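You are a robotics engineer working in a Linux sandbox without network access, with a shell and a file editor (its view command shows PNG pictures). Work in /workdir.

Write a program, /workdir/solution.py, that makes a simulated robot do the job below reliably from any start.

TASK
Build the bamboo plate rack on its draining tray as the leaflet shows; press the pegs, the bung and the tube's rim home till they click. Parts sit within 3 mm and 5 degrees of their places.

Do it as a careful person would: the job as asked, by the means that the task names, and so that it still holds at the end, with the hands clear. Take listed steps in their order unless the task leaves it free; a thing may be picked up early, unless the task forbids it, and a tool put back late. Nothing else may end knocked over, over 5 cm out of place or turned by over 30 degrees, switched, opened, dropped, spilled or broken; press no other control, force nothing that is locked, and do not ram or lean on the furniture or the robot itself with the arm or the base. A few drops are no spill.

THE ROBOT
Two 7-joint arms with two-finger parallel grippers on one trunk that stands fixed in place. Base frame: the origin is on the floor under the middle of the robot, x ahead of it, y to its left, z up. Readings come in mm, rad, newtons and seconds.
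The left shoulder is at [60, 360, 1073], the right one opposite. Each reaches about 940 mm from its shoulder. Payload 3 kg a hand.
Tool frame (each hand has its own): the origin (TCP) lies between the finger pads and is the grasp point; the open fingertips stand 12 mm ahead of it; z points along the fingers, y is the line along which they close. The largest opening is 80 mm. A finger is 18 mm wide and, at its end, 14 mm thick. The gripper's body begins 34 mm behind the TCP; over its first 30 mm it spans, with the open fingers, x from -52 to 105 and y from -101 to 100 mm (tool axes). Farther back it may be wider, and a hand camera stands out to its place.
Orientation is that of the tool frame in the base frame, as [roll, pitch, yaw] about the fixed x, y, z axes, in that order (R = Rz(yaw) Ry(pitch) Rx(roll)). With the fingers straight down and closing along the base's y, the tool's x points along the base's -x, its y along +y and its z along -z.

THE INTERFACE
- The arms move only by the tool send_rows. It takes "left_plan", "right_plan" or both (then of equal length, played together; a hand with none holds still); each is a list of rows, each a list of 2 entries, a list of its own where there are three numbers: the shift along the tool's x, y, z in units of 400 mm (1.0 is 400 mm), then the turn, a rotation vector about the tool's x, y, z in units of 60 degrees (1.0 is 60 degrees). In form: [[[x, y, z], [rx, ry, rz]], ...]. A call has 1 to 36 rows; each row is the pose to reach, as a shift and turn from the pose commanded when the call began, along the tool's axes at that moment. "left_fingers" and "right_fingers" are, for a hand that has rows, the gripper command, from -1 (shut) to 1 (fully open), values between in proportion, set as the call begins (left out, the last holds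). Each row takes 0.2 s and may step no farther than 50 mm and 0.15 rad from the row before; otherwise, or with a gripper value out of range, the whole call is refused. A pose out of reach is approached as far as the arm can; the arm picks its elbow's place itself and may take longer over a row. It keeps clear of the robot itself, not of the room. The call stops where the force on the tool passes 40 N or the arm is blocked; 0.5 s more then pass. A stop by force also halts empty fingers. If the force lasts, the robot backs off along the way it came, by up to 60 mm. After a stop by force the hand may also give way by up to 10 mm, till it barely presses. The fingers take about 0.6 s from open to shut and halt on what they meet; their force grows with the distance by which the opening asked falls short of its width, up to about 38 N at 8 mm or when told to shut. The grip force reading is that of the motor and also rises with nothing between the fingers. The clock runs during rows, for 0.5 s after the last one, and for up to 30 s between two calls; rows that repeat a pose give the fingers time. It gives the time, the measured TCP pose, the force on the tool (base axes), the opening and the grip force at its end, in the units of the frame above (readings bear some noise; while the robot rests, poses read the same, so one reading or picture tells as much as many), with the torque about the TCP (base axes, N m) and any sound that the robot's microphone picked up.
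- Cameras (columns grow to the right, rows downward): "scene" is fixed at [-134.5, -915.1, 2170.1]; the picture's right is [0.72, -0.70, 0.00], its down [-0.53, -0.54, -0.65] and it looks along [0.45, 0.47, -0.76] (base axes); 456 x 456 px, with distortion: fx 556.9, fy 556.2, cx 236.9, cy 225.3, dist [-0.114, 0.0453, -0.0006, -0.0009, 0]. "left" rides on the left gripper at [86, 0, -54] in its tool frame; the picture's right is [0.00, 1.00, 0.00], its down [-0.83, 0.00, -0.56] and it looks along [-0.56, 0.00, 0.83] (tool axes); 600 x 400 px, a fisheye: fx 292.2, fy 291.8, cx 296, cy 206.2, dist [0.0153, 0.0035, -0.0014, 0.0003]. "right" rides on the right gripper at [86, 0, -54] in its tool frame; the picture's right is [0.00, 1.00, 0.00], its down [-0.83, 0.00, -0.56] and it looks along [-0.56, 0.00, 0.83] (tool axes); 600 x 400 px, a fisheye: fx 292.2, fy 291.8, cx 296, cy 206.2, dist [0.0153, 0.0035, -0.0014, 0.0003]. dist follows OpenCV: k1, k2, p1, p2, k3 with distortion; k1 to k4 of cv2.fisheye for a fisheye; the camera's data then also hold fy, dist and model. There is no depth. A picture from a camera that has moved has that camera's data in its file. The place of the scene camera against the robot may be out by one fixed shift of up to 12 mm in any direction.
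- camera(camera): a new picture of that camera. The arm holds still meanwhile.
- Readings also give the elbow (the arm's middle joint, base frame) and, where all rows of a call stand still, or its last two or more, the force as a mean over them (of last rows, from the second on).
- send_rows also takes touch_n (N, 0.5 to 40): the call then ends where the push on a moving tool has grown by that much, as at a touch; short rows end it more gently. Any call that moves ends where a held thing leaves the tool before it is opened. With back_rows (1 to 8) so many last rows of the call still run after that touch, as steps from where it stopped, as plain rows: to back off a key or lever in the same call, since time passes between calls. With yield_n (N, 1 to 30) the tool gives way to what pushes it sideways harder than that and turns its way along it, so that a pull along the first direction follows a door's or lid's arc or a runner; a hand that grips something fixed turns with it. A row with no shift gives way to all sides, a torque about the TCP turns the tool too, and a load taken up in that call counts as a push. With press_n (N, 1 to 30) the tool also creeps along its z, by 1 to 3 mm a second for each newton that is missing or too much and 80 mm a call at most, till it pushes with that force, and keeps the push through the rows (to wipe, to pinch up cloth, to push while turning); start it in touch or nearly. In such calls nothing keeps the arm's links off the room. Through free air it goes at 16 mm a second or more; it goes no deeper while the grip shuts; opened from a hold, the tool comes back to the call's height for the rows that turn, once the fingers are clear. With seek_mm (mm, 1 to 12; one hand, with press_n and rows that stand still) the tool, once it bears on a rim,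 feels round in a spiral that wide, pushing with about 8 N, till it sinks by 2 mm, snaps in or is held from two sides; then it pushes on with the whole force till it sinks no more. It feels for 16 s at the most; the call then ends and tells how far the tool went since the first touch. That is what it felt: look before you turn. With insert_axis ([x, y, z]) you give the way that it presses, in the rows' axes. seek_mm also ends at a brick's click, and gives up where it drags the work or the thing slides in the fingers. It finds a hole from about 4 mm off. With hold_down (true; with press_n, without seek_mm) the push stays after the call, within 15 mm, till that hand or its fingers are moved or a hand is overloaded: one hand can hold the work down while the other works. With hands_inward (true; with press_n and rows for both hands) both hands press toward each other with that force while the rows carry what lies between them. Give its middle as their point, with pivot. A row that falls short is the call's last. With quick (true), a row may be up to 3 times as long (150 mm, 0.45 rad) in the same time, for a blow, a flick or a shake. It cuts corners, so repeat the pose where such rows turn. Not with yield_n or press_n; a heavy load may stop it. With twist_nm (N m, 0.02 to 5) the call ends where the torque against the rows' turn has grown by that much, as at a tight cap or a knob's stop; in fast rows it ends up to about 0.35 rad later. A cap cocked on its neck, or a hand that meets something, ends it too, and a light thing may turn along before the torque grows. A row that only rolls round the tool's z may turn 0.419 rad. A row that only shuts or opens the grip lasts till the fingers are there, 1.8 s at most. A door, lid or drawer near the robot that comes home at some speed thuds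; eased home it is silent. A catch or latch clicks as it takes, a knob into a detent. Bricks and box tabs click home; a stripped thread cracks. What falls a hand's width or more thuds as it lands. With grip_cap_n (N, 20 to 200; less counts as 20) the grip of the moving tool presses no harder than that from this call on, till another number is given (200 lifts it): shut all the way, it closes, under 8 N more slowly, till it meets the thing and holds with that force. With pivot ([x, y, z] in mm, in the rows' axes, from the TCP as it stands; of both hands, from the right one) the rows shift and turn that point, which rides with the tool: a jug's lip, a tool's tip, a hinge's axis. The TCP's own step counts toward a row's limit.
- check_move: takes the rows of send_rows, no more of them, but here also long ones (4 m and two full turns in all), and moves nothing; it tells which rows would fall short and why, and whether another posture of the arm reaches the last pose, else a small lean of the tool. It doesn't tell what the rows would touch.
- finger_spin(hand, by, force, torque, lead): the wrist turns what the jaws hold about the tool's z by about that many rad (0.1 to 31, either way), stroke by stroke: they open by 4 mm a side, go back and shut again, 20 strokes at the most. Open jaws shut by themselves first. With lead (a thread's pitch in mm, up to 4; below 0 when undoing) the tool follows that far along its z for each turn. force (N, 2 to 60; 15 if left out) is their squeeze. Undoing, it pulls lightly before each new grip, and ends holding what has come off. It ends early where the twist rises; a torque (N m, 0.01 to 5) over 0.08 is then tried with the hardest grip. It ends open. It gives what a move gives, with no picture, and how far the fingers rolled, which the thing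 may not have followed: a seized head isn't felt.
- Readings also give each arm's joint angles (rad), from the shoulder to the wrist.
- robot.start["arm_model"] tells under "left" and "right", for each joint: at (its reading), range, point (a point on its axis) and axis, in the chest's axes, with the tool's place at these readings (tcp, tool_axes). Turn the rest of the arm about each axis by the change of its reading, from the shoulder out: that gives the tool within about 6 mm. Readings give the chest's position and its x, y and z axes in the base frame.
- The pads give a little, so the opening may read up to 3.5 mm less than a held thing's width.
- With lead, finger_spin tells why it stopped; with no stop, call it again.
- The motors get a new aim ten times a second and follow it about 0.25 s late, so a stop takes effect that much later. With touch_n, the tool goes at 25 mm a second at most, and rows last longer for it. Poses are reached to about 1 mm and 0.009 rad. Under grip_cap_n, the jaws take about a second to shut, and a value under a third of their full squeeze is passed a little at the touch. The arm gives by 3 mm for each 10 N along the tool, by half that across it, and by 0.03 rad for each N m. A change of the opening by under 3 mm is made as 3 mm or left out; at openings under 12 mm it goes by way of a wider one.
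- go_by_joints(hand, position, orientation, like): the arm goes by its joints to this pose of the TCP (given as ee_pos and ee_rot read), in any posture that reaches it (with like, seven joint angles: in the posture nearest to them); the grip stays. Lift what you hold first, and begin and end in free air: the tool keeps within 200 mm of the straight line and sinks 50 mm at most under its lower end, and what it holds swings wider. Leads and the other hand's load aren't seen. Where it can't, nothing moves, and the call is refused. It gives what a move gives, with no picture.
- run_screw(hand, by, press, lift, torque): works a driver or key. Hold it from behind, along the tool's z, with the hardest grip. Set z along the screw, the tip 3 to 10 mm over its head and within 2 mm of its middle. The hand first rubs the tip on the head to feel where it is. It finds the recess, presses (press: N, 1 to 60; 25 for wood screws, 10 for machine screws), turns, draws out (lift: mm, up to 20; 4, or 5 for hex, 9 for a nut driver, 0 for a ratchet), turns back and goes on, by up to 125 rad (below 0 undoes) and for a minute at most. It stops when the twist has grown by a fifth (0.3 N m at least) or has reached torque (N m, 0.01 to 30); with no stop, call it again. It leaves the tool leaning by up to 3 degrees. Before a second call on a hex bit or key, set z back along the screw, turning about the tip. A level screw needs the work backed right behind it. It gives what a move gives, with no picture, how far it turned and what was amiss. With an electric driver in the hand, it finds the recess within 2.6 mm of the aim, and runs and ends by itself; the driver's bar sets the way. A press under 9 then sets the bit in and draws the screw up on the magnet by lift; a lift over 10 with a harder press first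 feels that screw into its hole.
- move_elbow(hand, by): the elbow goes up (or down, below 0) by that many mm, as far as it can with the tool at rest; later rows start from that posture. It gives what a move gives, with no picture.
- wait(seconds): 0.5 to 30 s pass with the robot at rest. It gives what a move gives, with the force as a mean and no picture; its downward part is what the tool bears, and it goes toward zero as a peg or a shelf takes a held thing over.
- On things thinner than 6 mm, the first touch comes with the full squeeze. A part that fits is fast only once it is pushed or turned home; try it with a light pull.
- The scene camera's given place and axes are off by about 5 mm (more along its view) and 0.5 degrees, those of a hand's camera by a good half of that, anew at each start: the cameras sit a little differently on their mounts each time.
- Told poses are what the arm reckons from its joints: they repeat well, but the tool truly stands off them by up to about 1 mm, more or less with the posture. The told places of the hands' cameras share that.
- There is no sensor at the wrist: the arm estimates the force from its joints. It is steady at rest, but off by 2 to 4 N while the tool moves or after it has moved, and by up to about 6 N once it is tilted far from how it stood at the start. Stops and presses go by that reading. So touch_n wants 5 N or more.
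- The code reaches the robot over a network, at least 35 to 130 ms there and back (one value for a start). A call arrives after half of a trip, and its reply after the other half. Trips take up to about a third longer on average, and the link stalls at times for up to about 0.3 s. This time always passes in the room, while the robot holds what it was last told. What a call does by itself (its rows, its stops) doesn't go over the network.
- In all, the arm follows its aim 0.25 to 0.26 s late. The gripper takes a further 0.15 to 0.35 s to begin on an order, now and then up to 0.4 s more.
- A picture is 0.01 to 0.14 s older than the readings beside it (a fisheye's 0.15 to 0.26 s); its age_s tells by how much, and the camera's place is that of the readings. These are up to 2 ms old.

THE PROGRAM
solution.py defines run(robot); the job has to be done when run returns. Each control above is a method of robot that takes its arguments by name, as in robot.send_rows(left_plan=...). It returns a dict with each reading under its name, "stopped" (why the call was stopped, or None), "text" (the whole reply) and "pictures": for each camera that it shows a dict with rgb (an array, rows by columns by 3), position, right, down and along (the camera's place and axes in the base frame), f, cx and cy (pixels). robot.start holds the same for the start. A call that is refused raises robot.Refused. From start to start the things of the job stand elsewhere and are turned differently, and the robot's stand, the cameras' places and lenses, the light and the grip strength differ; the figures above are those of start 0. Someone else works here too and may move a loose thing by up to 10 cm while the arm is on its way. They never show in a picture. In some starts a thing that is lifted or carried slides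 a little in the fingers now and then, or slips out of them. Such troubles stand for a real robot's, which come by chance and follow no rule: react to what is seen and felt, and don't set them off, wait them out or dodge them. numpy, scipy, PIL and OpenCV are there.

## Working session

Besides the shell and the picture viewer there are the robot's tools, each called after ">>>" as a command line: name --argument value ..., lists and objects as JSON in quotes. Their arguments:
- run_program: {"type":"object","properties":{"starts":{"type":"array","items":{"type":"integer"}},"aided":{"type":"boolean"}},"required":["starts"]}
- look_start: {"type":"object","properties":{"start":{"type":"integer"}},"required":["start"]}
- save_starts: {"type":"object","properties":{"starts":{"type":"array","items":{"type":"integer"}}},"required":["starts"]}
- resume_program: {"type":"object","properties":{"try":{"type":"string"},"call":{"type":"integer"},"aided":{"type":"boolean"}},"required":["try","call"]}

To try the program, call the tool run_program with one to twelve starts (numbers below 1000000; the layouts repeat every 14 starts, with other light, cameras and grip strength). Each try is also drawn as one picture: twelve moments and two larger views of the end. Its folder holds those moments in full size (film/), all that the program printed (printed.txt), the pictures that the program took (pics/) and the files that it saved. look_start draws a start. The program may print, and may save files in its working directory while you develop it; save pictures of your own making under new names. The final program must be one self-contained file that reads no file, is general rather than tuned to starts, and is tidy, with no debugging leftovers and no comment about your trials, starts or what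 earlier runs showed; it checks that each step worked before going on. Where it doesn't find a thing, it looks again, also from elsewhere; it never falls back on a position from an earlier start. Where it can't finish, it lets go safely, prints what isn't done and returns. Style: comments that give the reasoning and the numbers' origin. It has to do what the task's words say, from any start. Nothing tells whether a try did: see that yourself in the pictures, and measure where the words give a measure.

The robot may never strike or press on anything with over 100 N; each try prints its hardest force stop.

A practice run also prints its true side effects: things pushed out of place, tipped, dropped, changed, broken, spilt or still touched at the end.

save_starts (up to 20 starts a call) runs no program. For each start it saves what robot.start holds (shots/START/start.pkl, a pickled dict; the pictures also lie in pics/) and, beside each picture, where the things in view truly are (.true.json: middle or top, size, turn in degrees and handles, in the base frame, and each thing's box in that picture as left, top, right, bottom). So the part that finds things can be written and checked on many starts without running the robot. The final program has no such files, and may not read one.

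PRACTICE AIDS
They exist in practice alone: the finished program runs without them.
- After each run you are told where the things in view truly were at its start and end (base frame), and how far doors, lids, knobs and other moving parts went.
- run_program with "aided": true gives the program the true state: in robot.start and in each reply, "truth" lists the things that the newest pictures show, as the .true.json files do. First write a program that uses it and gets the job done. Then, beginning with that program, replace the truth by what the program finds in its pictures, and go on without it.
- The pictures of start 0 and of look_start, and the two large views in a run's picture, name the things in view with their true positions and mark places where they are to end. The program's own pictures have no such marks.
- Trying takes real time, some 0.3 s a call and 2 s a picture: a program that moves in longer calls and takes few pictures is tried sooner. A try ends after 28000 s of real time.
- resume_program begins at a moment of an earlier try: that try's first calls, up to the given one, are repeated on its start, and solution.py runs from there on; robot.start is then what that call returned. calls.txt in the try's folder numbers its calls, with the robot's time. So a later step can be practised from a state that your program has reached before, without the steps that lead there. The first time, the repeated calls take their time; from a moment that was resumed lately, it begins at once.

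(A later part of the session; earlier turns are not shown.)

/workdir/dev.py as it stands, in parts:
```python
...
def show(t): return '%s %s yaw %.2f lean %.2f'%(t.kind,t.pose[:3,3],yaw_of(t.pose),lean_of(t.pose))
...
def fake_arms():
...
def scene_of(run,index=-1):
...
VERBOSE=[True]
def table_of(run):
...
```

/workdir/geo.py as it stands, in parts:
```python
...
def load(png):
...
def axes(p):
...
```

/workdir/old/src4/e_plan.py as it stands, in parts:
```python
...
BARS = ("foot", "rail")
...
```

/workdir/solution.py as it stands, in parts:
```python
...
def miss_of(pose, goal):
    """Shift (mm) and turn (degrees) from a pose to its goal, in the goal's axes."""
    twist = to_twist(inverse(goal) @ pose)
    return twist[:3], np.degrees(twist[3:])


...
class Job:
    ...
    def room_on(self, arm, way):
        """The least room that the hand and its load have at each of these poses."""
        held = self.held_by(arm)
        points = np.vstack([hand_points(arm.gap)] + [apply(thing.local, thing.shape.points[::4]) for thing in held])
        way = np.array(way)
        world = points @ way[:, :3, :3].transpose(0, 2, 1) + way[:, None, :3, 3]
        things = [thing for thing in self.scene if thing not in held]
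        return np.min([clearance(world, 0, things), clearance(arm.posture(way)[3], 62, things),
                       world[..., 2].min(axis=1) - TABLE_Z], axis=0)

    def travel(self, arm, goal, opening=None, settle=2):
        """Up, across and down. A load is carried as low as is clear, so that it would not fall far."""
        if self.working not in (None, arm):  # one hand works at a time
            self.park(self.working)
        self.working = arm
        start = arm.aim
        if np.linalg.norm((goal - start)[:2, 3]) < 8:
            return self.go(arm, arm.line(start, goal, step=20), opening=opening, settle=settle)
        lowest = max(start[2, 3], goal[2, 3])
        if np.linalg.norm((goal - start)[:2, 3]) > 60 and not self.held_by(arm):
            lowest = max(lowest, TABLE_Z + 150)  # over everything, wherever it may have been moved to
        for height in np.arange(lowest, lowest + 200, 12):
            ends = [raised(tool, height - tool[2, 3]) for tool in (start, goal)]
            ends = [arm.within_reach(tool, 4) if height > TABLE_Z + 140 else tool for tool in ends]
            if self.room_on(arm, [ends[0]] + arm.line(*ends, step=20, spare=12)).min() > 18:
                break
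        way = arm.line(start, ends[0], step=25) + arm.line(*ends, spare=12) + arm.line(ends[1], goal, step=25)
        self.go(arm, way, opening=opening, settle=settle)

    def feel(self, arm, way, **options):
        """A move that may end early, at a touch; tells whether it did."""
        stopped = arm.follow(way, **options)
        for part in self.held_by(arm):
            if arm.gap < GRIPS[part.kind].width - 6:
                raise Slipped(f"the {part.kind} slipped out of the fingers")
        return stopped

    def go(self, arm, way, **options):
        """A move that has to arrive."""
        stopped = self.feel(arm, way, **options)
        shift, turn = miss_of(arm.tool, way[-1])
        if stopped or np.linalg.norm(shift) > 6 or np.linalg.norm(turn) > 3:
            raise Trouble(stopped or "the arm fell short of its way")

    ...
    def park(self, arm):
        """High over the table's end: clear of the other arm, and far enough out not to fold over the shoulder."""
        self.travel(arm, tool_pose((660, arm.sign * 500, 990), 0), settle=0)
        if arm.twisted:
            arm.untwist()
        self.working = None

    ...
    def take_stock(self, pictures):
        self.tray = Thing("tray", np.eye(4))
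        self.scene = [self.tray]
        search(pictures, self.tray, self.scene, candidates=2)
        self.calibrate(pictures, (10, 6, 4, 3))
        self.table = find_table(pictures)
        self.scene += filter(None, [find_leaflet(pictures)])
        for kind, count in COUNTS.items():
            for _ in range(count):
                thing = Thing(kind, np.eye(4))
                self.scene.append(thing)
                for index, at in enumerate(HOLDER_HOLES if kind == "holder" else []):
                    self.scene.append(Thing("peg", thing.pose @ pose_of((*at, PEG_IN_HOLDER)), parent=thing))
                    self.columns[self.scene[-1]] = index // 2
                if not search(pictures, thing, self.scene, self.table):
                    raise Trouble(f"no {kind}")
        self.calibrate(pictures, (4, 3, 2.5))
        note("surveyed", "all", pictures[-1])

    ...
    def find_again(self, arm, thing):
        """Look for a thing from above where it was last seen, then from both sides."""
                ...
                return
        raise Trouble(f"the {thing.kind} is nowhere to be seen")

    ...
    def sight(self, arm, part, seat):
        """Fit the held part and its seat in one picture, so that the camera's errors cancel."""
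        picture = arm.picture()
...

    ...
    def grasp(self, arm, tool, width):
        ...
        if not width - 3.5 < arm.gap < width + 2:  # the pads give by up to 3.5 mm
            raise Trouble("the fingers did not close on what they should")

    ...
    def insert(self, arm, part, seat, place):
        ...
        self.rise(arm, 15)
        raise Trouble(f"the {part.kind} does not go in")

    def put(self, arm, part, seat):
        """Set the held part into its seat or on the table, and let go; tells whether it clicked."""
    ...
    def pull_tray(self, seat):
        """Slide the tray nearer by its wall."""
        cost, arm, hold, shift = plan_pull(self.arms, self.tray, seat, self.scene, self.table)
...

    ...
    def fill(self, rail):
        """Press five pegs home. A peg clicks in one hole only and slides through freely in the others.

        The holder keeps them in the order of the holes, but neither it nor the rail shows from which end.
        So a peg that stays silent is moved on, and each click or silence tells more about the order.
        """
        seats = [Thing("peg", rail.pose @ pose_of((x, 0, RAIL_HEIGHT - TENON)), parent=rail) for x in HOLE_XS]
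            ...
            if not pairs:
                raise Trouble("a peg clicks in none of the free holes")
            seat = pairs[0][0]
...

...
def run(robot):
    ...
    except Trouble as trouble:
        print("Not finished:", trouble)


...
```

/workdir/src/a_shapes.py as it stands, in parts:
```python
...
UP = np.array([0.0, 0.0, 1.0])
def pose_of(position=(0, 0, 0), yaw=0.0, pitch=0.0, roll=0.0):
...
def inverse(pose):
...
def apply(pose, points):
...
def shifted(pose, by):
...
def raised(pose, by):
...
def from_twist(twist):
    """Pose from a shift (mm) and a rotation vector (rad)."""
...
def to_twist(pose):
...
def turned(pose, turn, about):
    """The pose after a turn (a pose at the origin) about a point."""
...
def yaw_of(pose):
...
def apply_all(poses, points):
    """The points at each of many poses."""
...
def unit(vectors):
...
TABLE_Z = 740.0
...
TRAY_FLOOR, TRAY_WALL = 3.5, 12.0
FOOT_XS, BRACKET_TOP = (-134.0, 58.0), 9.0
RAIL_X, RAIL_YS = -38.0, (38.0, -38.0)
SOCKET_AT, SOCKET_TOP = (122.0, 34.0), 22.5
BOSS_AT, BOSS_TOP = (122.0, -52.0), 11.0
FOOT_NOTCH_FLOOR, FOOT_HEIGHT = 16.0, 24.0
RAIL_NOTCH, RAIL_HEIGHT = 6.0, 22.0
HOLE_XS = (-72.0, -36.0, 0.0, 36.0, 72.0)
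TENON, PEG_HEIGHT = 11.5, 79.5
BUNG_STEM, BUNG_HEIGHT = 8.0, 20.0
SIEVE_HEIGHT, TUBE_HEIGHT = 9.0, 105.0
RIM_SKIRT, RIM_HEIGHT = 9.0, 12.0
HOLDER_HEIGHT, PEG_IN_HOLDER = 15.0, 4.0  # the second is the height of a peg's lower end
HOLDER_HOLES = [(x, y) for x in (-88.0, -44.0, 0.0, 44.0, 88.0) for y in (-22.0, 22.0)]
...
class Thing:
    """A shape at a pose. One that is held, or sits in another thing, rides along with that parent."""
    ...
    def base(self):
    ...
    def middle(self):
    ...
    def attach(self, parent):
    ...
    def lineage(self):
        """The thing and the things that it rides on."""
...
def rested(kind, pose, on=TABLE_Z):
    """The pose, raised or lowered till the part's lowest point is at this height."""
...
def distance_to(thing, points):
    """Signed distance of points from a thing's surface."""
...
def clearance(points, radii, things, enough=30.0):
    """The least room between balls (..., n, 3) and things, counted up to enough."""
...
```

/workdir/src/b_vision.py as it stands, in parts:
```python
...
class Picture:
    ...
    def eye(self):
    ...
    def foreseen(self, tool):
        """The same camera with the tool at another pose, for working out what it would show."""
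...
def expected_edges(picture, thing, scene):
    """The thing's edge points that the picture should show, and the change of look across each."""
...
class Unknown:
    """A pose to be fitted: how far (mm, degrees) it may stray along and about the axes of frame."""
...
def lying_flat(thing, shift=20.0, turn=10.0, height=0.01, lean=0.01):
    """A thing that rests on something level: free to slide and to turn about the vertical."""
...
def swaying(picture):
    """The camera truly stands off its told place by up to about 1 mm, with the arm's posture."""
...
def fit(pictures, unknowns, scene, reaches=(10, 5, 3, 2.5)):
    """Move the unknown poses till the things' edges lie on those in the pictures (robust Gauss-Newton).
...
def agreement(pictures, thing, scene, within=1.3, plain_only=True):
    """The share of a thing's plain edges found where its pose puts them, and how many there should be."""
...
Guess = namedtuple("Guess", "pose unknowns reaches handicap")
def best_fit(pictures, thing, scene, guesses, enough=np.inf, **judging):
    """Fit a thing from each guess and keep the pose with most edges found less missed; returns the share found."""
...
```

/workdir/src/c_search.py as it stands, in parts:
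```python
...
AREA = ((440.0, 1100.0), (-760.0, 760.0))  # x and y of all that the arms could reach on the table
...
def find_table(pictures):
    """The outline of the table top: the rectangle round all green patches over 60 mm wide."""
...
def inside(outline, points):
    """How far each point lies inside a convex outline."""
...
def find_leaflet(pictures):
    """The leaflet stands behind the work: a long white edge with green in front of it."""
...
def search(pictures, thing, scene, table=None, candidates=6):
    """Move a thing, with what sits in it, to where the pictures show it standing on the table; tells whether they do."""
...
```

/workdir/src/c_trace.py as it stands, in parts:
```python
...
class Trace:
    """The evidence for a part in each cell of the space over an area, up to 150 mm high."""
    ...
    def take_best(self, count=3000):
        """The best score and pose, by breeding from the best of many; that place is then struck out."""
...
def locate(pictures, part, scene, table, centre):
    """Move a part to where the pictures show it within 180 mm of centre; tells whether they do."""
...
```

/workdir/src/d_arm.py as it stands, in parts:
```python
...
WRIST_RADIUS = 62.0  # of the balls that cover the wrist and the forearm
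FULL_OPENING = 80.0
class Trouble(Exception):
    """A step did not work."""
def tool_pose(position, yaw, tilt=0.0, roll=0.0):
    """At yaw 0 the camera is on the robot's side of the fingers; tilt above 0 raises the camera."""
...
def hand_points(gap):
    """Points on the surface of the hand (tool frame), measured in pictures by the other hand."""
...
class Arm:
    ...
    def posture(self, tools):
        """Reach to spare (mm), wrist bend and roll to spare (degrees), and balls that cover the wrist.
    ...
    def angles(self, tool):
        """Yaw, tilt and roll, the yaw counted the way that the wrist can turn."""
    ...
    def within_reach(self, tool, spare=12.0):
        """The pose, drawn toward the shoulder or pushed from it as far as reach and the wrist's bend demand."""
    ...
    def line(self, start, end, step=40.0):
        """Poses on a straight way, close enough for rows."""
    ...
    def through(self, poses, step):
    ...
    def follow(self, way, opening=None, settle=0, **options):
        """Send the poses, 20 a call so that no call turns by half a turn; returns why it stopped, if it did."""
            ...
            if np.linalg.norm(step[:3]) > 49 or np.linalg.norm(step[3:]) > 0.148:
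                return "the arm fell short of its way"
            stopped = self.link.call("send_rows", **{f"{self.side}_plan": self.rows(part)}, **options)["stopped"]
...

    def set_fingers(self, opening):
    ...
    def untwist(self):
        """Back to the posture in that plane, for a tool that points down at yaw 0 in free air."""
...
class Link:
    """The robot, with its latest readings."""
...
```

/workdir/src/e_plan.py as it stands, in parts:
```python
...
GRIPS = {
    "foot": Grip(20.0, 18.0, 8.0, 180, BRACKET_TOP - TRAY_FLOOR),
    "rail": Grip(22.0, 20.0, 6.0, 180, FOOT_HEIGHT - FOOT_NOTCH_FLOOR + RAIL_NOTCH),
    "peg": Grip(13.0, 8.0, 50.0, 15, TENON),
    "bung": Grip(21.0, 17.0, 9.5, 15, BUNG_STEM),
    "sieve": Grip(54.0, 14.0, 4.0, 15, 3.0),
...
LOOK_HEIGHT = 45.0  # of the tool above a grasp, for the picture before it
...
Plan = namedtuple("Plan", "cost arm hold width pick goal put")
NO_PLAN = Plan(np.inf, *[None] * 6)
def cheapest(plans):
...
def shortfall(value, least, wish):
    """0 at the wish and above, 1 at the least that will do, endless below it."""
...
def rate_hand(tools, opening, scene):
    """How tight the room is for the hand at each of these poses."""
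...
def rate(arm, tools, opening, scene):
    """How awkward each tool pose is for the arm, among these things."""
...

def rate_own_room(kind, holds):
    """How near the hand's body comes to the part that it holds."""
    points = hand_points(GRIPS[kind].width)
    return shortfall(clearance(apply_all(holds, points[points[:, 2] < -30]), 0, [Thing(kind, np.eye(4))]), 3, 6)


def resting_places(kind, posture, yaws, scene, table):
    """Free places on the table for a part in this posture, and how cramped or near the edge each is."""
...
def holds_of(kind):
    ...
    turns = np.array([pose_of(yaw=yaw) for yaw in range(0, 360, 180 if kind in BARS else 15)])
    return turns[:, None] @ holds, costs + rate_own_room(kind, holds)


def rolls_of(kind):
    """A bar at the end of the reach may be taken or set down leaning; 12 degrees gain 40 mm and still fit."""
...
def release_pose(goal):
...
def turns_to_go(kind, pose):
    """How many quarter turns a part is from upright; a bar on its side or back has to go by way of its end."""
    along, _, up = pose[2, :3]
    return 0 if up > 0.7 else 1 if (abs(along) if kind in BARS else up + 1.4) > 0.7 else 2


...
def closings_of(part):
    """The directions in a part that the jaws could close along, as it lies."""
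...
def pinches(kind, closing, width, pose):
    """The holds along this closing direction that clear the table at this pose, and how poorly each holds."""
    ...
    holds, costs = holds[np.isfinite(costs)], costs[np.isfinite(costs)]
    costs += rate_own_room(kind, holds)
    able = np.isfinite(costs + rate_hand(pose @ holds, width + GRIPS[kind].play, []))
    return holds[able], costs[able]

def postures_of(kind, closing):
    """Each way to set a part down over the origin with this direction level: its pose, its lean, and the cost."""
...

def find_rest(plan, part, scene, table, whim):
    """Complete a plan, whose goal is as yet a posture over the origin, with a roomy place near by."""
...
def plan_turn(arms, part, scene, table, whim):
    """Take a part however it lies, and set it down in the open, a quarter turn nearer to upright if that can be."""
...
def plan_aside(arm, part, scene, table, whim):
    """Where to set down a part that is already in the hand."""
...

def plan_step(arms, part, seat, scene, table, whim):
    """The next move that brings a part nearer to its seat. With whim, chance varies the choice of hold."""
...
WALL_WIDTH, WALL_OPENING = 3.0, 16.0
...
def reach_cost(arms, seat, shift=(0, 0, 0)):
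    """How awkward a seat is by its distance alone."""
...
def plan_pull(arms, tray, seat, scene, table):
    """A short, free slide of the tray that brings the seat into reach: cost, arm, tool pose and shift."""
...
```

```bash
cd /workdir && python3 - <<'E'
p='/workdir/src/e_plan.py'; s=open(p).read()
s=s.replace('''    return 0 if up > 0.7 else 1 if (abs(along) if kind in BARS else up + 1.4) > 0.7 else 2
''','''    half_way = abs(along) > 0.7 if kind in BARS else up > -0.7
    return 0 if up > 0.7 else 1 if half_way else 2
''')
open(p,'w').write(s)
E
cat > src/f_job.py <<'E'


# ----------------------------------------------------------------------------
# The job.
# ----------------------------------------------------------------------------

COUNTS = {"tube": 1, "holder": 1, "rail": 2, "foot": 2, "bung": 1, "rim": 1, "sieve": 1}
PRESSED = ("bung", "peg", "rim")
HEADROOM = 18.0  # over all things on a way; a part may slide some 10 mm down in the fingers
ATTEMPTS = 14  # for one part; righting it alone may take four


def note(*words):
    pass


def miss_of(pose, goal):
    """Shift (mm) and turn (degrees) from a pose to its goal, in the goal's axes."""
    twist = to_twist(inverse(goal) @ pose)
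    return twist[:3], np.degrees(twist[3:])


def strays_by(part, seat):
    """How far a part's edges lie from where they would in the seat, whichever way round it fits."""
    return np.abs(distance_to(seat, part.points) - distance_to(part, part.points)).max()


class Job:
    def __init__(self, robot):
        self.link = Link(robot)
        self.arms = [Arm(self.link, side) for side in ("left", "right")]
        self.scene, self.tray, self.table = [], None, None
        self.working = None  # the arm that is not parked
        self.load, self.load_gap = None, 0.0  # the part in its fingers, and their gap when they took it
        self.columns = {}  # of each peg in the holder
        self.clicked = set()

    def all_but(self, *things):
        return [thing for thing in self.scene if not set(things) & set(thing.lineage())]

    # -- moving about ---------------------------------------------------------

    def room_on(self, arm, way):
        """The least room that the hand and its load have at each of these poses."""
        points, way, things = hand_points(arm.gap), np.array(way), self.all_but(self.load)
        if self.load:
            points = np.vstack([points, apply(self.load.local, self.load.shape.points[::4])])
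        world = apply_all(way, points)
        return np.min([clearance(world, 0, things), clearance(arm.posture(way)[3], WRIST_RADIUS, things),
                       world[..., 2].min(axis=1) - TABLE_Z], axis=0)

    def cleared(self, arm, way):
        """The poses, kept within reach and raised where they would pass too near to anything."""
        for _ in range(30):
            way = [arm.within_reach(tool) for tool in way]
            lack = HEADROOM - self.room_on(arm, way)
            if lack.max() <= 0:
                break
            lifts = ndimage.maximum_filter1d(np.where(lack > 0, lack + 5, 0), 3)
            way = [raised(tool, lift) for tool, lift in zip(way, lifts)]
        return way

    def carrying_way(self, arm, start, goal):
        """A load goes low, round tall things rather than over them, and well inside the table's edge."""
        low, ways = min(start[2, 3], goal[2, 3]), []
        aside = unit(np.cross(UP, (goal - start)[:3, 3]))
        for bulge in (0, -70, 70, -140, 140, -220, 220):
            way = [start] + arm.line(start, goal, step=20 / (1 + abs(bulge) / 250))
            way = [raised(shifted(tool, bulge * np.sin(angle) * aside), (low - tool[2, 3]) * (0 < angle < np.pi))
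                   for tool, angle in zip(way, np.linspace(0, np.pi, len(way)))]
            way = np.array(self.cleared(arm, way))
            way[:, 2, 3] = ndimage.grey_closing(way[:, 2, 3], 7, mode="nearest")  # no short dips
            middles = (way @ self.load.local @ pose_of(self.load.shape.middle))[:, :3, 3]
            risks = 50 + way[:, 2, 3] - low + 5 * np.maximum(70 - inside(self.table, middles), 0)
            ways.append((np.linalg.norm(np.diff(middles[:, :2], axis=0), axis=1) @ risks[1:], list(way)))
            if risks.max() < 90 and not bulge:
                break
        return min(ways, key=lambda entry: entry[0])[1]

    def travel(self, arm, goal, opening=None):
        """Up, across and down."""
        if self.working not in (None, arm):  # one hand works at a time
            self.park(self.working)
        self.working, start = arm, arm.aim
        if self.load:
            # The first stretch is slow and straight up, out of whatever the part stands in.
            lifted = raised(start, np.clip(HEADROOM - self.room_on(arm, [start])[0], 0, HEADROOM))
            way = arm.line(start, lifted, 6) + arm.through([lifted] + self.carrying_way(arm, lifted, goal) + [goal], 24)
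        else:
            way = [start] + arm.line(start, goal)
            if np.linalg.norm((goal - start)[:2, 3]) > 60:  # over everything, wherever it may have been moved to
                way = [raised(tool, max(TABLE_Z + 150 - tool[2, 3], 0)) for tool in way]
            way = self.cleared(arm, way)
            way = arm.line(start, way[0], 25) + arm.through(way, 45) + arm.line(way[-1], goal, 25)
        self.go(arm, way, opening=opening, settle=2)

    def feel(self, arm, way, **options):
        """A move that may end early, at a touch; tells why it did."""
        stopped = arm.follow(way, **options)
        if self.load and arm.gap < self.load_gap - 5:
            part, self.load = self.load, None
            part.attach(None)
            part.pose = rested(part.kind, part.pose)
            note("SLIPPED", part.kind, part.middle)
            raise Trouble(f"the {part.kind} slipped out of the fingers")
        return stopped

    def go(self, arm, way, **options):
        """A move that has to arrive."""
        stopped = self.feel(arm, way, **options)
        shift, turn = miss_of(arm.tool, way[-1])
        if stopped or np.linalg.norm(shift) > 6 or np.linalg.norm(turn) > 3:
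            raise Trouble(stopped or "the arm fell short of its way")

    def rise(self, arm, by, step=23):
        self.feel(arm, arm.line(arm.aim, raised(arm.aim, by), step), settle=2)

    def park(self, arm):
        """High over the table's end: clear of the other arm, and far enough out not to fold over the shoulder."""
        self.travel(arm, tool_pose((660, arm.sign * 500, 990), 0))
        if arm.twisted:
            arm.untwist()
        self.working = None

    # -- looking --------------------------------------------------------------

    def overview(self, shift, close_up):
        """Pictures of the whole table from above and, with close_up, of its middle from three sides."""
        views = [(720, 470, 1010, -180, 34), (720, 260, 1010, -180, 34), (690, 50, 1010, -180, 34)]
        views += [(720, 40, 880, yaw, 0) for yaw in (-180, -90, 0)] * close_up
        pictures = []
        for arm, (x, y, z, yaw, tilt) in itertools.product(self.arms, views):
            view = tool_pose((x + shift[0], arm.sign * (y + shift[1]), z), arm.sign * yaw, tilt)
            self.travel(arm, self.cleared(arm, [view])[0], FULL_OPENING)
            pictures.append(arm.picture())
        return pictures

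    def survey(self):
        """Find everything and calibrate the cameras; if something is missing, look again from elsewhere."""
        for arm in self.arms:
            self.park(arm)
        for shift in ((0, 0), (-70, 70), (30, -50)):
            missing = self.take_stock(self.overview(shift, close_up=True))
            if not missing:
                return
            self.scene = []
        raise Trouble(f"the {missing} is nowhere to be seen")

    def take_stock(self, pictures):
        """Build the scene from the pictures; returns the kind of the first thing that they don't show."""
        self.tray = Thing("tray", np.eye(4))
        self.scene = [self.tray]
        if not search(pictures, self.tray, self.scene, candidates=2):
            return "tray"
        self.calibrate(pictures, (10, 6, 4, 3))
        self.table = find_table(pictures)
        self.scene += filter(None, [find_leaflet(pictures)])
        for kind, count in COUNTS.items():
            for _ in range(count):
                thing = Thing(kind, np.eye(4))
                self.scene.append(thing)
                for index, at in enumerate(HOLDER_HOLES if kind == "holder" else []):
                    self.scene.append(Thing("peg", pose_of((*at, PEG_IN_HOLDER)), parent=thing))
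                    self.columns[self.scene[-1]] = index // 2
                if not search(pictures, thing, self.scene, self.table):
                    return kind
        self.calibrate(pictures, (4, 3, 2.5))
        note("surveyed", "all", pictures[-1])
        return None

    def calibrate(self, pictures, reaches):
        things = [lying_flat(thing) for thing in self.scene if thing.parent is None and thing.kind != "leaflet"]
        mounts = [Unknown(arm.mount, (3, 3, 5), 0.4, np.eye(4)) for arm in self.arms]
        fit(pictures, things + mounts + [swaying(picture) for picture in pictures], self.scene, reaches)

    def refit(self, pictures, thing):
        """Fit a thing at rest, with all that sits in it, to near pictures; tells whether it is there.

        It is first taken to be where it was: a wide search can lock on to shading in a poorly seen direction.
        """
        before = thing.pose
        guesses = [Guess(before, lambda: [lying_flat(thing, 1.5, 0.7)], (9, 5, 3), 0),
                   Guess(before, lambda: [lying_flat(thing, 10, 10)], (24, 12, 6, 3), 0.1)]
        there = best_fit(pictures, thing, self.scene, guesses, enough=0.8, within=2.0) >= 0.5
        if not there:
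            thing.pose = before
        note("refit", thing.kind, there, miss_of(thing.pose, before), pictures[-1])
        return there

    def still_there(self, arm, thing):
        """A near look before a grasp."""
        expected = thing.middle
        if not self.refit([arm.picture()], thing.lineage()[-1]) or np.linalg.norm(thing.middle - expected) > 6:
            raise Trouble(f"the {thing.kind} is not where it was")

    def look_round(self, centre):
        """Four pictures of a place, with the camera looking straight down from 260 mm and from four sides."""
        arm = self.working if abs(centre[1]) < 150 else self.arms[int(centre[1] < 0)]
        pictures = []
        for dx, dy in ((10, 0), (-70, 120), (-160, 0), (-70, -120)):
            view = tool_pose((centre[0] + dx, centre[1] + dy, TABLE_Z + 170), 180, 34)
            self.travel(arm, self.cleared(arm, [view])[0], FULL_OPENING)
            pictures.append(arm.picture())
            note("round", "view", pictures[-1])
        return pictures

    def find_in(self, pictures, thing, centre):
        if thing.kind not in GRIPS:
            return search(pictures, thing, self.scene, self.table)
        place = Thing(thing.kind, thing.pose, parent=thing.parent)
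        if not locate(pictures, thing, self.scene, self.table, centre):
            return False
        if thing.parent and strays_by(thing, place) < 2.5:
            thing.pose = place.pose
        else:
            thing.attach(None)
        return True

    def find_again(self, thing):
        """Find a thing anew, and whatever near it may have been knocked; failing that, search the whole table."""
        centre = thing.middle
        for last_try in (False, True):
            pictures = self.look_round(centre)
            near = [other for other in self.all_but(thing) if other.parent is None and other.kind != "leaflet"
                    and distance_to(other, centre) < 80]
            lost = [other for other in near if not self.refit(pictures, other)] + [thing]
            # The largest first, or a foot might be taken for a part of a rail. Till then the rest explain nothing.
            lost.sort(key=lambda other: -other.shape.radius)
            scene, found = self.scene, set()
            for index, other in enumerate(lost):
                self.scene = [entry for entry in scene if not set(lost[index + 1:]) & set(entry.lineage())]
                if self.find_in(pictures, other, centre):
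                    found.add(other)
            self.scene = scene
            note("found", thing.kind, [(other.kind, other in found) for other in lost], thing.middle, thing.pose[2, :3], pictures[-1])
            if thing in found:
                return
            if last_try:
                raise Trouble(f"the {thing.kind} is nowhere to be seen")
            pictures = self.overview((0, 0), close_up=False)
            if thing.kind in GRIPS:
                _, pose = Trace(pictures, thing.kind, self.all_but(thing), self.table, AREA).take_best()
                centre = apply(pose, thing.shape.middle)
            elif search(pictures, thing, self.scene, self.table):
                centre = thing.middle

    def refit_load(self, picture, hold):
        """Fit the held part, which may have slid down in the fingers or, if it is a bar, swung about the pads."""
        part, tool = self.load, picture.tool
        gripped = tool @ inverse(hold)
        swings = (0, -6, 6, -12, 12) if part.kind in BARS else (0,)
        guesses = [Guess(raised(tool @ pose_of(pitch=swing) @ inverse(hold), -slide),
                         lambda: [Unknown(part, 2.0, (0.7, 2.0 if swings[1:] else 0.7, 0.7), tool), swaying(picture)],
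                         (8, 4, 3), 0.04 * bool(slide or swing)) for slide in (0, 5, 10, 15) for swing in swings]
        share = best_fit([picture], part, self.scene, guesses, enough=0.8 if swings[1:] else np.inf)
        note("held", part.kind, share, miss_of(part.pose, gripped), picture)
        if share < 0.3:
            part.pose = gripped

    def sight(self, picture, seat):
        """Fit the held part and its seat in one picture, so that the camera's errors cancel."""
        part = self.load
        before = part.pose, seat.pose
        loose = (2.0, 2.0, 2.0) if part.kind in BARS else (2.0, 2.0, 0.3)
        unknowns = [swaying(picture), Unknown(part, loose, 1.0, pose_of(part.pose[:3, 3]))]
        unknowns += [lying_flat(thing, 1.0, 0.5) for thing in seat.lineage()[1:]]
        fit([picture], unknowns, self.scene, (8, 4, 3, 2.5))
        note("sight", part.kind, miss_of(part.pose, before[0]), miss_of(seat.pose, before[1]),
             agreement([picture], part, self.scene), agreement([picture], self.tray, self.scene), picture)

    def check_seated(self, arm, part):
        """A picture has to show a part in the place where it was let go."""
        picture, place = arm.picture(), part.local.copy()
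        self.refit([picture], self.tray)
        unknowns = [swaying(picture), lying_flat(self.tray, 3, 2), lying_flat(part, 1.5, 1, 1.5, 1.5)]
        fit([picture], unknowns, self.scene, (6, 3, 2.5))
        share, seen = agreement([picture], part, self.scene)[0], inverse(place) @ part.local
        off = np.linalg.norm(apply(seen, part.shape.points) - part.shape.points, axis=1).max()
        note("placed", part.kind, off, miss_of(part.local, place), share, picture)
        part.local = place
        if share < 0.35 or off > 4:
            raise Trouble(f"the {part.kind} does not sit right")
        part.local = place @ pose_of((*seen[:2, 3], 0), yaw_of(seen))

    # -- handling -------------------------------------------------------------

    def grasp(self, arm, tool, width):
        self.go(arm, arm.line(arm.aim, raised(tool, 32), step=10))
        self.feel(arm, arm.line(arm.aim, tool, step=4), touch_n=10)
        if np.linalg.norm((arm.tool - tool)[:3, 3]) > 3:
            raise Trouble("something is in the way of the fingers")
        arm.set_fingers(0)
        note("gripped", arm.gap, miss_of(arm.tool, tool))
        if not width - 3.5 < arm.gap < width + 2:  # the pads give by up to 3.5 mm
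            arm.set_fingers(min(width + 16, FULL_OPENING))
            raise Trouble("the fingers did not close on what they should")

    def take(self, part, plan):
        arm = plan.arm
        if arm.twisted:
            self.park(arm)
        self.travel(arm, raised(part.pose @ plan.pick @ plan.hold, LOOK_HEIGHT), plan.width + GRIPS[part.kind].play)
        self.still_there(arm, part)
        self.grasp(arm, part.pose @ plan.pick @ plan.hold, plan.width)
        part.pose = part.pose @ plan.pick
        part.attach(arm)
        self.load, self.load_gap = part, arm.gap

    def tool_for(self, plan, height, askew=0.0):
        """The tool pose that holds the load this high above where it is to be let go."""
        return raised(release_pose(plan.goal), height) @ pose_of(yaw=askew) @ plan.put @ inverse(self.load.local)

    def height_over(self, plan):
        return (self.load.pose - release_pose(plan.goal) @ plan.put)[2, 3]

    def let_go(self, plan):
        part, self.load = self.load, None
        part.attach(plan.goal.parent)
        part.pose = plan.goal.pose
        plan.arm.set_fingers(plan.width + GRIPS[part.kind].play)
        self.rise(plan.arm, LOOK_HEIGHT)

    def set_down(self, plan):
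        """Lower the load till it touches the table."""
        arm = plan.arm
        self.travel(arm, self.tool_for(plan, 24))
        self.refit_load(arm.picture(), plan.hold)
        self.go(arm, arm.line(arm.aim, self.tool_for(plan, 14), step=5))
        self.feel(arm, arm.line(arm.aim, self.tool_for(plan, 4), step=3)
                  + arm.line(self.tool_for(plan, 4), self.tool_for(plan, -8), step=1.2), touch_n=6)
        note("down", self.load.kind, self.height_over(plan), miss_of(self.load.pose, plan.goal.pose))
        self.let_go(plan)

    def viewpoint(self, plan):
        """A pose beside the seat, where the load hides little of it and stands out against what lies behind."""
        arm, part, seat = plan.arm, self.load, plan.goal
        # The arm ignores turns under half a degree, so a bar arrives turned by more and is then turned true.
        above = self.tool_for(plan, GRIPS[part.kind].entry + 24, askew=1.5 * (part.kind in BARS))
        views = [shifted(above, 30 * (seat.pose @ pose_of(yaw=angle))[:3, 0])
                 for angle in ((90, 270) if part.kind in BARS else range(0, 360, 45))]
        merits = []
        for view, room, reach in zip(views, self.room_on(arm, views), arm.posture(np.array(views))[0]):
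            edges = expected_edges(arm.last_picture.foreseen(view), Thing(part.kind, view @ part.local), self.all_but(part))
            merits.append(np.log(1 + edges["weight"] @ edges["plain"]) + min(room, HEADROOM) / 5 + min(reach, 30) / 10
                          - np.linalg.norm(view[:3, 3] - arm.shoulder) / 300)
        return views[np.argmax(merits)]

    def take_aim(self, plan):
        """Find how the load sits in the fingers, and how its seat lies to it."""
        arm, part, seat = plan.arm, self.load, plan.goal
        self.travel(arm, self.viewpoint(plan))
        picture = arm.picture()
        if not self.refit([picture], self.tray):
            raise Trouble("the tray is not where it was")
        self.refit_load(picture, plan.hold)
        self.sight(picture, seat)
        # The height in the fingers is known better from the grasp than from a picture, unless the part has slid.
        slide = (arm.tool @ inverse(plan.hold) @ pose_of(part.shape.middle))[2, 3] - part.middle[2]
        if abs(slide) < 3:
            part.pose = raised(part.pose, slide)
        entry = GRIPS[part.kind].entry
        self.go(arm, arm.line(arm.aim, self.tool_for(plan, entry + 24), step=12))
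        if part.kind not in BARS:  # these fit more tightly
            self.feel(arm, arm.line(arm.aim, self.tool_for(plan, entry + 8), step=4), settle=2, touch_n=10)
            self.sight(arm.picture(), seat)

    def tap(self, plan, offset):
        """Lower the load till it touches, this far off the seat's middle; returns its height."""
        arm, entry = plan.arm, GRIPS[self.load.kind].entry
        above = shifted(self.tool_for(plan, entry + 3), offset)
        clear = raised(arm.aim, max(above[2, 3] - arm.aim[2, 3], 0))
        if not self.feel(arm, arm.line(arm.aim, clear, 4) + arm.line(clear, above, 4), settle=1, touch_n=12):
            arm.aim = arm.tool  # what the joints' friction has left undone is added to the next rows
            self.feel(arm, arm.line(above, raised(above, -entry - 7), step=1.1), touch_n=7)
        note("tap", self.load.kind, self.height_over(plan), offset[:2], (self.load.pose - release_pose(plan.goal) @ plan.put)[:2, 3])
        return self.height_over(plan)

    def press(self, plan):
        """Press the load home, no harder than it takes: pegs click at 15 N, bung and rim at 24 to 34 N."""
        arm, part, clicks = plan.arm, self.load, self.clicks_before
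        for force in (15, 24, 34):
            # The arm gives by 0.3 mm a newton, and the stop comes a quarter of a second late.
            depth = max(self.height_over(plan), 0) + 0.6 * force + 3
            self.feel(arm, arm.line(arm.aim, raised(arm.aim, -depth), step=1.2), touch_n=force)
            note("pressed", part.kind, force, self.height_over(plan), self.link.clicks - clicks)
            if self.link.clicks > clicks:
                self.clicked.add(part)
                return True
            if part.kind == "peg" and self.height_over(plan) < 1.5:  # in a hole that is not its own
                return True
        return False

    def insert(self, plan):
        """Lower the load into its seat. Where it lands on the edge, lift it and try a little aside.

        Tapping drags nothing along and can't lever the part round in the pads, as feeling along the edge could.
        """
        part, entry = self.load, GRIPS[self.load.kind].entry
        self.clicks_before = self.link.clicks
        for _ in range(3):
            self.take_aim(plan)
            for count in range(8):
                # A sunflower spiral, as close as the fits are wide: 0.35 mm a side for a peg, 0.8 mm for a bar.
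                offset = pose_of(yaw=137.5 * count)[:3, 0] * np.sqrt(count) * (0.8 if part.kind in BARS else 0.55)
                height = self.tap(plan, offset)
                if height > entry + 2.5:  # it has slid down in the fingers since the look
                    part.pose = raised(part.pose, entry - height)
                    break
                if part.kind in PRESSED:
                    if height < entry - 2.8 and self.press(plan):
                        return
                elif height < min(2.7, entry - 1.8):
                    return
            self.rise(plan.arm, entry + 10 - self.height_over(plan), step=6)
        raise Trouble(f"the {part.kind} does not go in")

    def settle_sieve(self, arm, sieve):
        """The sieve can hardly be seen in the socket, so shut fingers press it down and feel how high it lies."""
        depth = apply(arm.tool, hand_points(0))[:, 2].min() - sieve.pose[2, 3] - SIEVE_HEIGHT
        bottom = raised(arm.tool, -depth)
        self.go(arm, arm.line(arm.aim, raised(bottom, 25), step=6), opening=0, settle=3)
        self.feel(arm, arm.line(arm.aim, raised(bottom, -8), step=1.5), touch_n=10)
        height = (arm.tool - bottom)[2, 3]
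        note("poked", height)
        self.rise(arm, LOOK_HEIGHT)
        if abs(height) > 2.5:
            raise Trouble("the sieve does not lie at the bottom of the socket")

    def pull_tray(self, seat):
        """Slide the tray nearer by its wall."""
        cost, arm, hold, shift = plan_pull(self.arms, self.tray, seat, self.scene, self.table)
        note("pull", cost, arm.side if arm else None, shift, hold[:3, 3] if arm else None)
        if cost >= reach_cost(self.arms, seat):
            return
        self.travel(arm, raised(self.tray.pose @ hold, LOOK_HEIGHT), WALL_OPENING)
        self.still_there(arm, self.tray)
        self.grasp(arm, self.tray.pose @ hold, WALL_WIDTH)
        self.feel(arm, arm.line(arm.aim, shifted(arm.aim, shift), step=4), touch_n=15)
        self.tray.pose = shifted(self.tray.pose, (arm.tool - self.tray.pose @ hold)[:3, 3] * [1, 1, 0])
        arm.set_fingers(WALL_OPENING)
        self.rise(arm, LOOK_HEIGHT)
        self.still_there(arm, self.tray)

    def empty_hand(self, whim=0.0):
        """Set aside what the hand holds, and lift the hand clear."""
        if self.load:
            plan = plan_aside(self.working, self.load, self.all_but(self.load), self.table, whim)
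            if not plan.arm:
                raise Trouble(f"there is no room to put the {self.load.kind} down")
            self.set_down(plan)
        elif self.working:
            self.rise(self.working, LOOK_HEIGHT)

    # -- the leaflet's steps --------------------------------------------------

    def install(self, seat, parts):
        """Bring one of the parts to the seat, and return it. After any trouble: empty the hand, look, start afresh."""
        troubles, upset = [], None  # the thing that was in hand when the last step went wrong
        for _ in range(ATTEMPTS):
            whim = 0.5 * max(len(troubles) - 1, 0)
            try:
                if upset:
                    self.empty_hand(whim)
                    self.find_again(self.tray if "tray" in troubles[-1] else upset.lineage()[-1] if upset.lineage()[-1].kind == "holder" else upset)
                    if upset.kind == seat.kind and strays_by(upset, seat) < 2.5 and (upset in self.clicked or seat.kind not in ("bung", "rim")):
                        upset.attach(seat.parent)
                        return upset
                upset = self.tray
                if reach_cost(self.arms, seat) > 1.5:
                    self.pull_tray(seat)
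                plans = {part: plan_step(self.arms, part, seat, self.scene, self.table, whim) for part in parts}
                upset = part = min(plans, key=lambda part: plans[part].cost)
                plan = plans[part]
                if not plan.arm:
                    raise Trouble(f"no hand can take the {part.kind}")
                note("plan", seat.kind, plan.arm.side, plan.cost, plan.arm.angles(part.pose @ plan.pick @ plan.hold),
                     plan.arm.angles(plan.goal.pose @ plan.put @ plan.hold), plan.hold[:3, 3], plan.goal.middle, plan.goal.pose[2, :3], plan.goal.parent is not None)
                self.take(part, plan)
                parts = [part]
                if plan.goal.parent is None:
                    self.set_down(plan)
                    upset = None
                    continue
                self.insert(plan)
                self.let_go(plan)
                (self.settle_sieve if part.kind == "sieve" else self.check_seated)(plan.arm, part)
                return part
            except Trouble as trouble:
                note("TROUBLE", trouble)
                troubles.append(str(trouble))
        raise Trouble(troubles[-1] if troubles else f"the {seat.kind} can't be brought to its place")

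    def loose(self, kind):
        return [thing for thing in self.all_but(self.tray) if thing.kind == kind]

    def mount(self, kind, base, local):
        return self.install(Thing(kind, base.pose @ local, parent=base), self.loose(kind))

    def fill(self, rail):
        """Press five pegs home. A peg clicks in one hole only and slides through freely in the others.

        The holder keeps them in the order of the holes, but neither it nor the rail shows from which end.
        So a peg that stays silent is moved on, and each click or silence tells more about the order.
        """
        seats = [Thing("peg", rail.pose @ pose_of((x, 0, RAIL_HEIGHT - TENON)), parent=rail) for x in HOLE_XS]
        orders, silent, stray = [seats, seats[::-1]], set(), None
        free = sorted(seats, key=lambda seat: -np.linalg.norm(seat.middle - self.arms[1].shoulder))
        while free:
            pairs = [(seat, peg) for seat in free for peg in ([stray] if stray else self.loose("peg"))
                     if (seat, peg) not in silent]
            pairs = [(seat, peg) for seat, peg in pairs
                     if any(order[self.columns[peg]] is seat for order in orders)] or pairs
            if not pairs:
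                raise Trouble("a peg clicks in none of the free holes")
            seat = pairs[0][0]
            peg = self.install(seat, [peg for other, peg in pairs if other is seat])
            clicked = peg in self.clicked
            note("PEG", self.columns[peg], seats.index(seat), clicked)
            orders = [order for order in orders if (order[self.columns[peg]] is seat) == clicked]
            stray = None if clicked else peg
            if clicked:
                free.remove(seat)
            else:
                silent.add((seat, peg))

    def build(self):
        tray = self.tray
        self.mount("bung", tray, pose_of((*BOSS_AT, BOSS_TOP - BUNG_STEM)))
        for x in FOOT_XS:
            self.mount("foot", tray, pose_of((x, 0, TRAY_FLOOR), 90))
        height = TRAY_FLOOR + FOOT_NOTCH_FLOOR - RAIL_NOTCH
        for rail in [self.mount("rail", tray, pose_of((RAIL_X, y, height))) for y in RAIL_YS]:
            self.fill(rail)
        self.mount("sieve", tray, pose_of((*SOCKET_AT, TRAY_FLOOR)))
        tube = self.mount("tube", tray, pose_of((*SOCKET_AT, TRAY_FLOOR + SIEVE_HEIGHT)))
        along = yaw_of(tray.pose) - yaw_of(tube.pose)
        self.mount("rim", tube, pose_of((0, 0, TUBE_HEIGHT - RIM_SKIRT), along))


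def run(robot):
    job = Job(robot)
    try:
        job.survey()
        job.build()
        job.park(job.working)
        print("DONE")
    except Trouble as trouble:
        print("Not finished:", trouble)
E
cat > tmp/t_plan2.py <<'E'
from dev import *
import time
VERBOSE[0]=False
arms=fake_arms(); run='023_start2'; sc=scene_of(run,0); table=table_of(run)
def desc(part,plan):
    if not plan.arm: return 'NONE'
    a=plan.arm
    return '%s cost %.2f pick %s put %s hold %s goal %s up %s'%(a.side,plan.cost,a.angles(part.pose@plan.pick@plan.hold).round(0),a.angles(plan.goal.pose@plan.put@plan.hold).round(0),plan.hold[:3,3].round(0),plan.goal.middle.round(0),plan.goal.pose[2,:3].round(1))
for kind,turn,at in [('foot',dict(roll=90),(620,300)),('rail',dict(roll=180),(620,320)),('tube',dict(roll=90),(800,-350)),('peg',dict(roll=90),(580,-50)),('bung',dict(roll=90),(580,-50)),('bung',dict(roll=180),(580,-50)),('rim',dict(roll=180),(800,-500))]:
    part=[t for t in sc if t.kind==kind][0]; keep=part.pose; par=part.parent; part.attach(None)
    part.pose=rested(kind,pose_of((*at,0),30,**turn))
    for k in range(4):
        if not turns_to_go(kind,part.pose): break
        t=time.time(); plan=plan_turn(arms,part,[x for x in sc if x is not part],table,0); print(kind,k,desc(part,plan),'%.1fs'%(time.time()-t))
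        if not plan.arm: break
        part.pose=plan.goal.pose
    part.attach(par); part.pose=keep
E
./py tmp/t_plan2.py
```

```text
foot 0 left cost 4.46 pick [-150.   40.    0.] put [-90. -50.   0.] hold [-25.   6.  12.] goal [660. 200. 815.] up [-1. -0.  0.] 3.3s
foot 1 left cost 0.88 pick [-180.  -40.    0.] put [-150.   50.    0.] hold [-25.   0.  24.] goal [700. 200. 752.] up [-0.  0.  1.] 5.1s
rail 0 left cost 4.35 pick [30. 40. -0.] put [ 30. -50.   0.] hold [56.  0.  2.] goal [660. 320. 853.] up [1. 0. 0.] 4.2s
rail 1 left cost 0.74 pick [-150.  -50.    0.] put [-150.   40.    0.] hold [56.  0. 20.] goal [700. 280. 751.] up [0. 0. 1.] 5.0s
tube 0 right cost 4.32 pick [120.  10.   0.] put [90. 10.  0.] hold [ 0.  3. 96.] goal [ 780. -520.  767.] up [ 0.  1. -0.] 2.1s
tube 1 right cost 2.22 pick [-90.  40.   0.] put [ 30. -50.  -0.] hold [ 0.  9. 79.] goal [ 780. -520.  792.] up [-0. -0.  1.] 3.0s
peg 0 right cost 1.85 pick [-60.  45.  -0.] put [ 30. -45.   0.] hold [ 0.  9. 52.] goal [660. 200. 779.] up [-0. -0.  1.] 2.6s
bung 0 right cost 2.39 pick [-60.  50.  -0.] put [ 30. -28.   0.] hold [ 0.  6. 16.] goal [660. 200. 750.] up [-0. -0.  1.] 2.4s
bung 0 left cost 6.90 pick [-120.   50.    0.] put [ 30. -28.   0.] hold [-3.  2.  4.] goal [660. 200. 750.] up [-0.9  0.5  0. ] 4.8s
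bung 1 left cost 1.62 pick [-150.  -30.   -0.] put [60. 48.  0.] hold [-5.  3. 19.] goal [660. 200. 750.] up [-0.  0.  1.] 2.5s
rim 0 right cost 6.58 pick [-120.   50.    0.] put [ 30. -40.  -0.] hold [-5.  3. -6.] goal [ 820. -520.  770.] up [-0.9  0.5  0. ] 4.7s
rim 1 right cost 4.16 pick [ 30. -10.   0.] put [-60. -10.   0.] hold [-3.  2.  6.] goal [ 820. -520.  770.] up [-0.9  0.5  0. ] 2.4s
rim 2 right cost 4.16 pick [120.  10.   0.] put [90. 10.  0.] hold [-3.  2.  6.] goal [ 820. -520.  770.] up [-0.9  0.5 -0. ] 2.7s
rim 3 right cost 4.16 pick [90. 10.  0.] put [90. 10.  0.] hold [-3.  2.  6.] goal [ 820. -520.  770.] up [-0.9  0.5 -0. ] 2.9s
```

```bash
cd /workdir && python3 - <<'E'
p='/workdir/src/e_plan.py'; s=open(p).read()
s=s.replace('''def rate_own_room(kind, holds):
    """How near the hand's body comes to the part that it holds."""
    points = hand_points(GRIPS[kind].width)
    return shortfall(clearance(apply_all(holds, points[points[:, 2] < -30]), 0, [Thing(kind, np.eye(4))]), 3, 6)
''','''def rate_own_room(kind, holds, wish):
    """How near the hand's body comes to the part that it holds."""
    points = hand_points(GRIPS[kind].width)
    return shortfall(clearance(apply_all(holds, points[points[:, 2] < -30]), 0, [Thing(kind, np.eye(4))]), 3, wish)
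''')
s=s.replace("costs + rate_own_room(kind, holds)\n\n\ndef rolls_of","costs + rate_own_room(kind, holds, 6)\n\n\ndef rolls_of")
s=s.replace("    costs += rate_own_room(kind, holds)\n","    costs += 2 * rate_own_room(kind, holds, 18)  # the hand must not brush a bar that stands on its end\n")
old=s[s.index("def find_rest("):s.index("def plan_step(")]
new='''def turns_of(part):
    """Each way to close the jaws on a part: width, the lean they give it, holds, and the postures to leave it in.

    With each posture come its lean and the cost of each hold, as far as the table alone decides that.
    """
    kind = part.kind
    for closing in closings_of(part):
        width = np.ptp(part.shape.points @ closing) if kind in BARS else GRIPS[kind].width
        direction = part.pose[:3, :3] @ closing
        # The jaws may close level on a bar that leans sideways; they turn it as they do.
        slope = np.arcsin(direction[2])
        for angle in (0, slope) if abs(slope) > 0.05 else (0,):
            pose = turned(part.pose, from_twist(np.r_[0, 0, 0, angle * unit(np.cross(UP, direction))]), part.middle)
            holds, costs = pinches(kind, closing, width, pose)
            if len(holds):
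                yield width, inverse(part.pose) @ pose, holds, [
                    (posture, lean, costs + 2 * abs(angle) + cost
                     + rate_hand(posture @ lean @ holds, width + GRIPS[kind].play, []))
                    for posture, lean, cost in postures_of(kind, closing)]


def find_rest(arms, plan, part, scene, table, whim):
    """Complete a plan, whose goal is as yet a posture over the origin, with a roomy place near by."""
    kind, opening = part.kind, plan.width + GRIPS[part.kind].play
    places, costs = resting_places(kind, plan.goal.pose, range(0, 360, 30), scene, table)
    costs += np.linalg.norm(places[:, :2, 3] - part.middle[:2], axis=1) / 600 + whim * RANDOM.random(len(costs))
    costs += rate(plan.arm, places @ plan.put @ plan.hold, opening, scene)
    if not np.isfinite(costs).any():
        return NO_PLAN
    best = np.argsort(costs)[:300]
    places, costs, to_go = places[best], costs[best], turns_to_go(kind, plan.goal.pose)
    if to_go:  # a hand has to be able to turn it further from there
        onward = [holds[rated.argmin()] for _, _, holds, endings in turns_of(plan.goal) for posture, _, rated in endings
                  if turns_to_go(kind, posture) < to_go and np.isfinite(rated).any()]
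        costs += np.min([costs + np.inf] + [rate(arm, places @ hold, opening, scene) for arm in arms for hold in onward], axis=0)
    return plan._replace(cost=plan.cost + costs.min(), goal=Thing(kind, places[costs.argmin()]))


def plan_turn(arms, part, scene, table, whim):
    """Take a part however it lies, and set it down in the open, a quarter turn nearer to upright if that can be."""
    plans = {}
    for (width, pick, holds, endings), arm in itertools.product(turns_of(part), arms):
        picks = rate(arm, part.pose @ pick @ holds, width + GRIPS[part.kind].play, scene)
        picks += whim * RANDOM.random(len(picks))
        for posture, lean, costs in endings:
            best = (picks + costs).argmin()
            plan = Plan(picks[best] + costs[best], arm, holds[best], width, pick, Thing(part.kind, posture), lean)
            key = arm, turns_to_go(part.kind, posture)
            plans[key] = cheapest([plans.get(key, NO_PLAN), plan])
    best = NO_PLAN
    for plan in sorted(plans.values(), key=lambda plan: plan.cost):
        if plan.cost < best.cost:
            best = cheapest([best, find_rest(arms, plan, part, scene, table, whim)])
    return best


def plan_aside(arms, part, scene, table, whim):
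    """Where to set down a part that is already in the hand."""
    arm, hold = part.parent, inverse(part.local)
    closing = np.round(hold[:3, 1]) if part.kind in BARS else hold[:3, 1]
    plans = [Plan(cost, arm, hold, arm.gap, None, Thing(part.kind, posture), lean)
             for posture, lean, cost in postures_of(part.kind, closing)]
    return cheapest(find_rest(arms, plan, part, scene, table, whim) for plan in plans)


'''
s=s.replace(old,new)
open(p,'w').write(s)
p='/workdir/src/f_job.py'; s=open(p).read()
s=s.replace("plan_aside(self.working, ","plan_aside(self.arms, ")
open(p,'w').write(s)
E
./py tmp/t_plan2.py
```

```text
foot 0 right cost 4.57 pick [210.  40.   0.] put [ 90. -50.   0.] hold [-62.   6.  12.] goal [660. 200. 815.] up [-1. -0.  0.] 5.8s
foot 1 right cost 0.83 pick [ -0. -50.   0.] put [210.  40.   0.] hold [-62.   0.  18.] goal [700. 200. 752.] up [-0.  0.  1.] 4.2s
rail 0 left cost 4.65 pick [30. 40. -0.] put [ 30. -50.   0.] hold [75.  0. -1.] goal [660. 320. 853.] up [1. 0. 0.] 8.3s
rail 1 left cost 1.01 pick [-150.  -50.    0.] put [-150.   40.    0.] hold [94.  0. 17.] goal [700. 280. 751.] up [0. 0. 1.] 4.0s
tube 0 right cost 4.95 pick [120.   5.   0.] put [90.  5.  0.] hold [ 0.  9. 88.] goal [ 700. -520.  767.] up [ 0.  1. -0.] 2.2s
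tube 1 right cost 0.46 pick [-90.  50.  -0.] put [ 30. -40.   0.] hold [ 0.  3. 96.] goal [ 700. -520.  792.] up [-0. -0.  1.] 1.8s
peg 0 right cost 1.85 pick [-60.  45.  -0.] put [ 30. -45.   0.] hold [ 0.  9. 52.] goal [660. 200. 779.] up [-0. -0.  1.] 1.3s
bung 0 right cost 2.39 pick [-60.  50.  -0.] put [ 30. -28.   0.] hold [ 0.  6. 16.] goal [660. 200. 750.] up [-0. -0.  1.] 1.3s
bung 0 left cost 7.16 pick [-120.   50.    0.] put [ 30. -28.   0.] hold [-3.  2.  4.] goal [660. 200. 750.] up [-0.9  0.5  0. ] 5.8s
bung 1 left cost 1.62 pick [-150.  -30.   -0.] put [60. 48.  0.] hold [-5.  3. 19.] goal [660. 200. 750.] up [-0.  0.  1.] 1.4s
rim 0 right cost 6.67 pick [-120.   50.    0.] put [ 60. -40.  -0.] hold [-5.  3. -6.] goal [ 740. -520.  770.] up [-0.9  0.5  0. ] 4.6s
rim 1 right cost 1.04 pick [60. 50.  0.] put [ 60. -28.   0.] hold [-5.  3.  9.] goal [ 740. -520.  746.] up [ 0. -0.  1.] 1.6s
```

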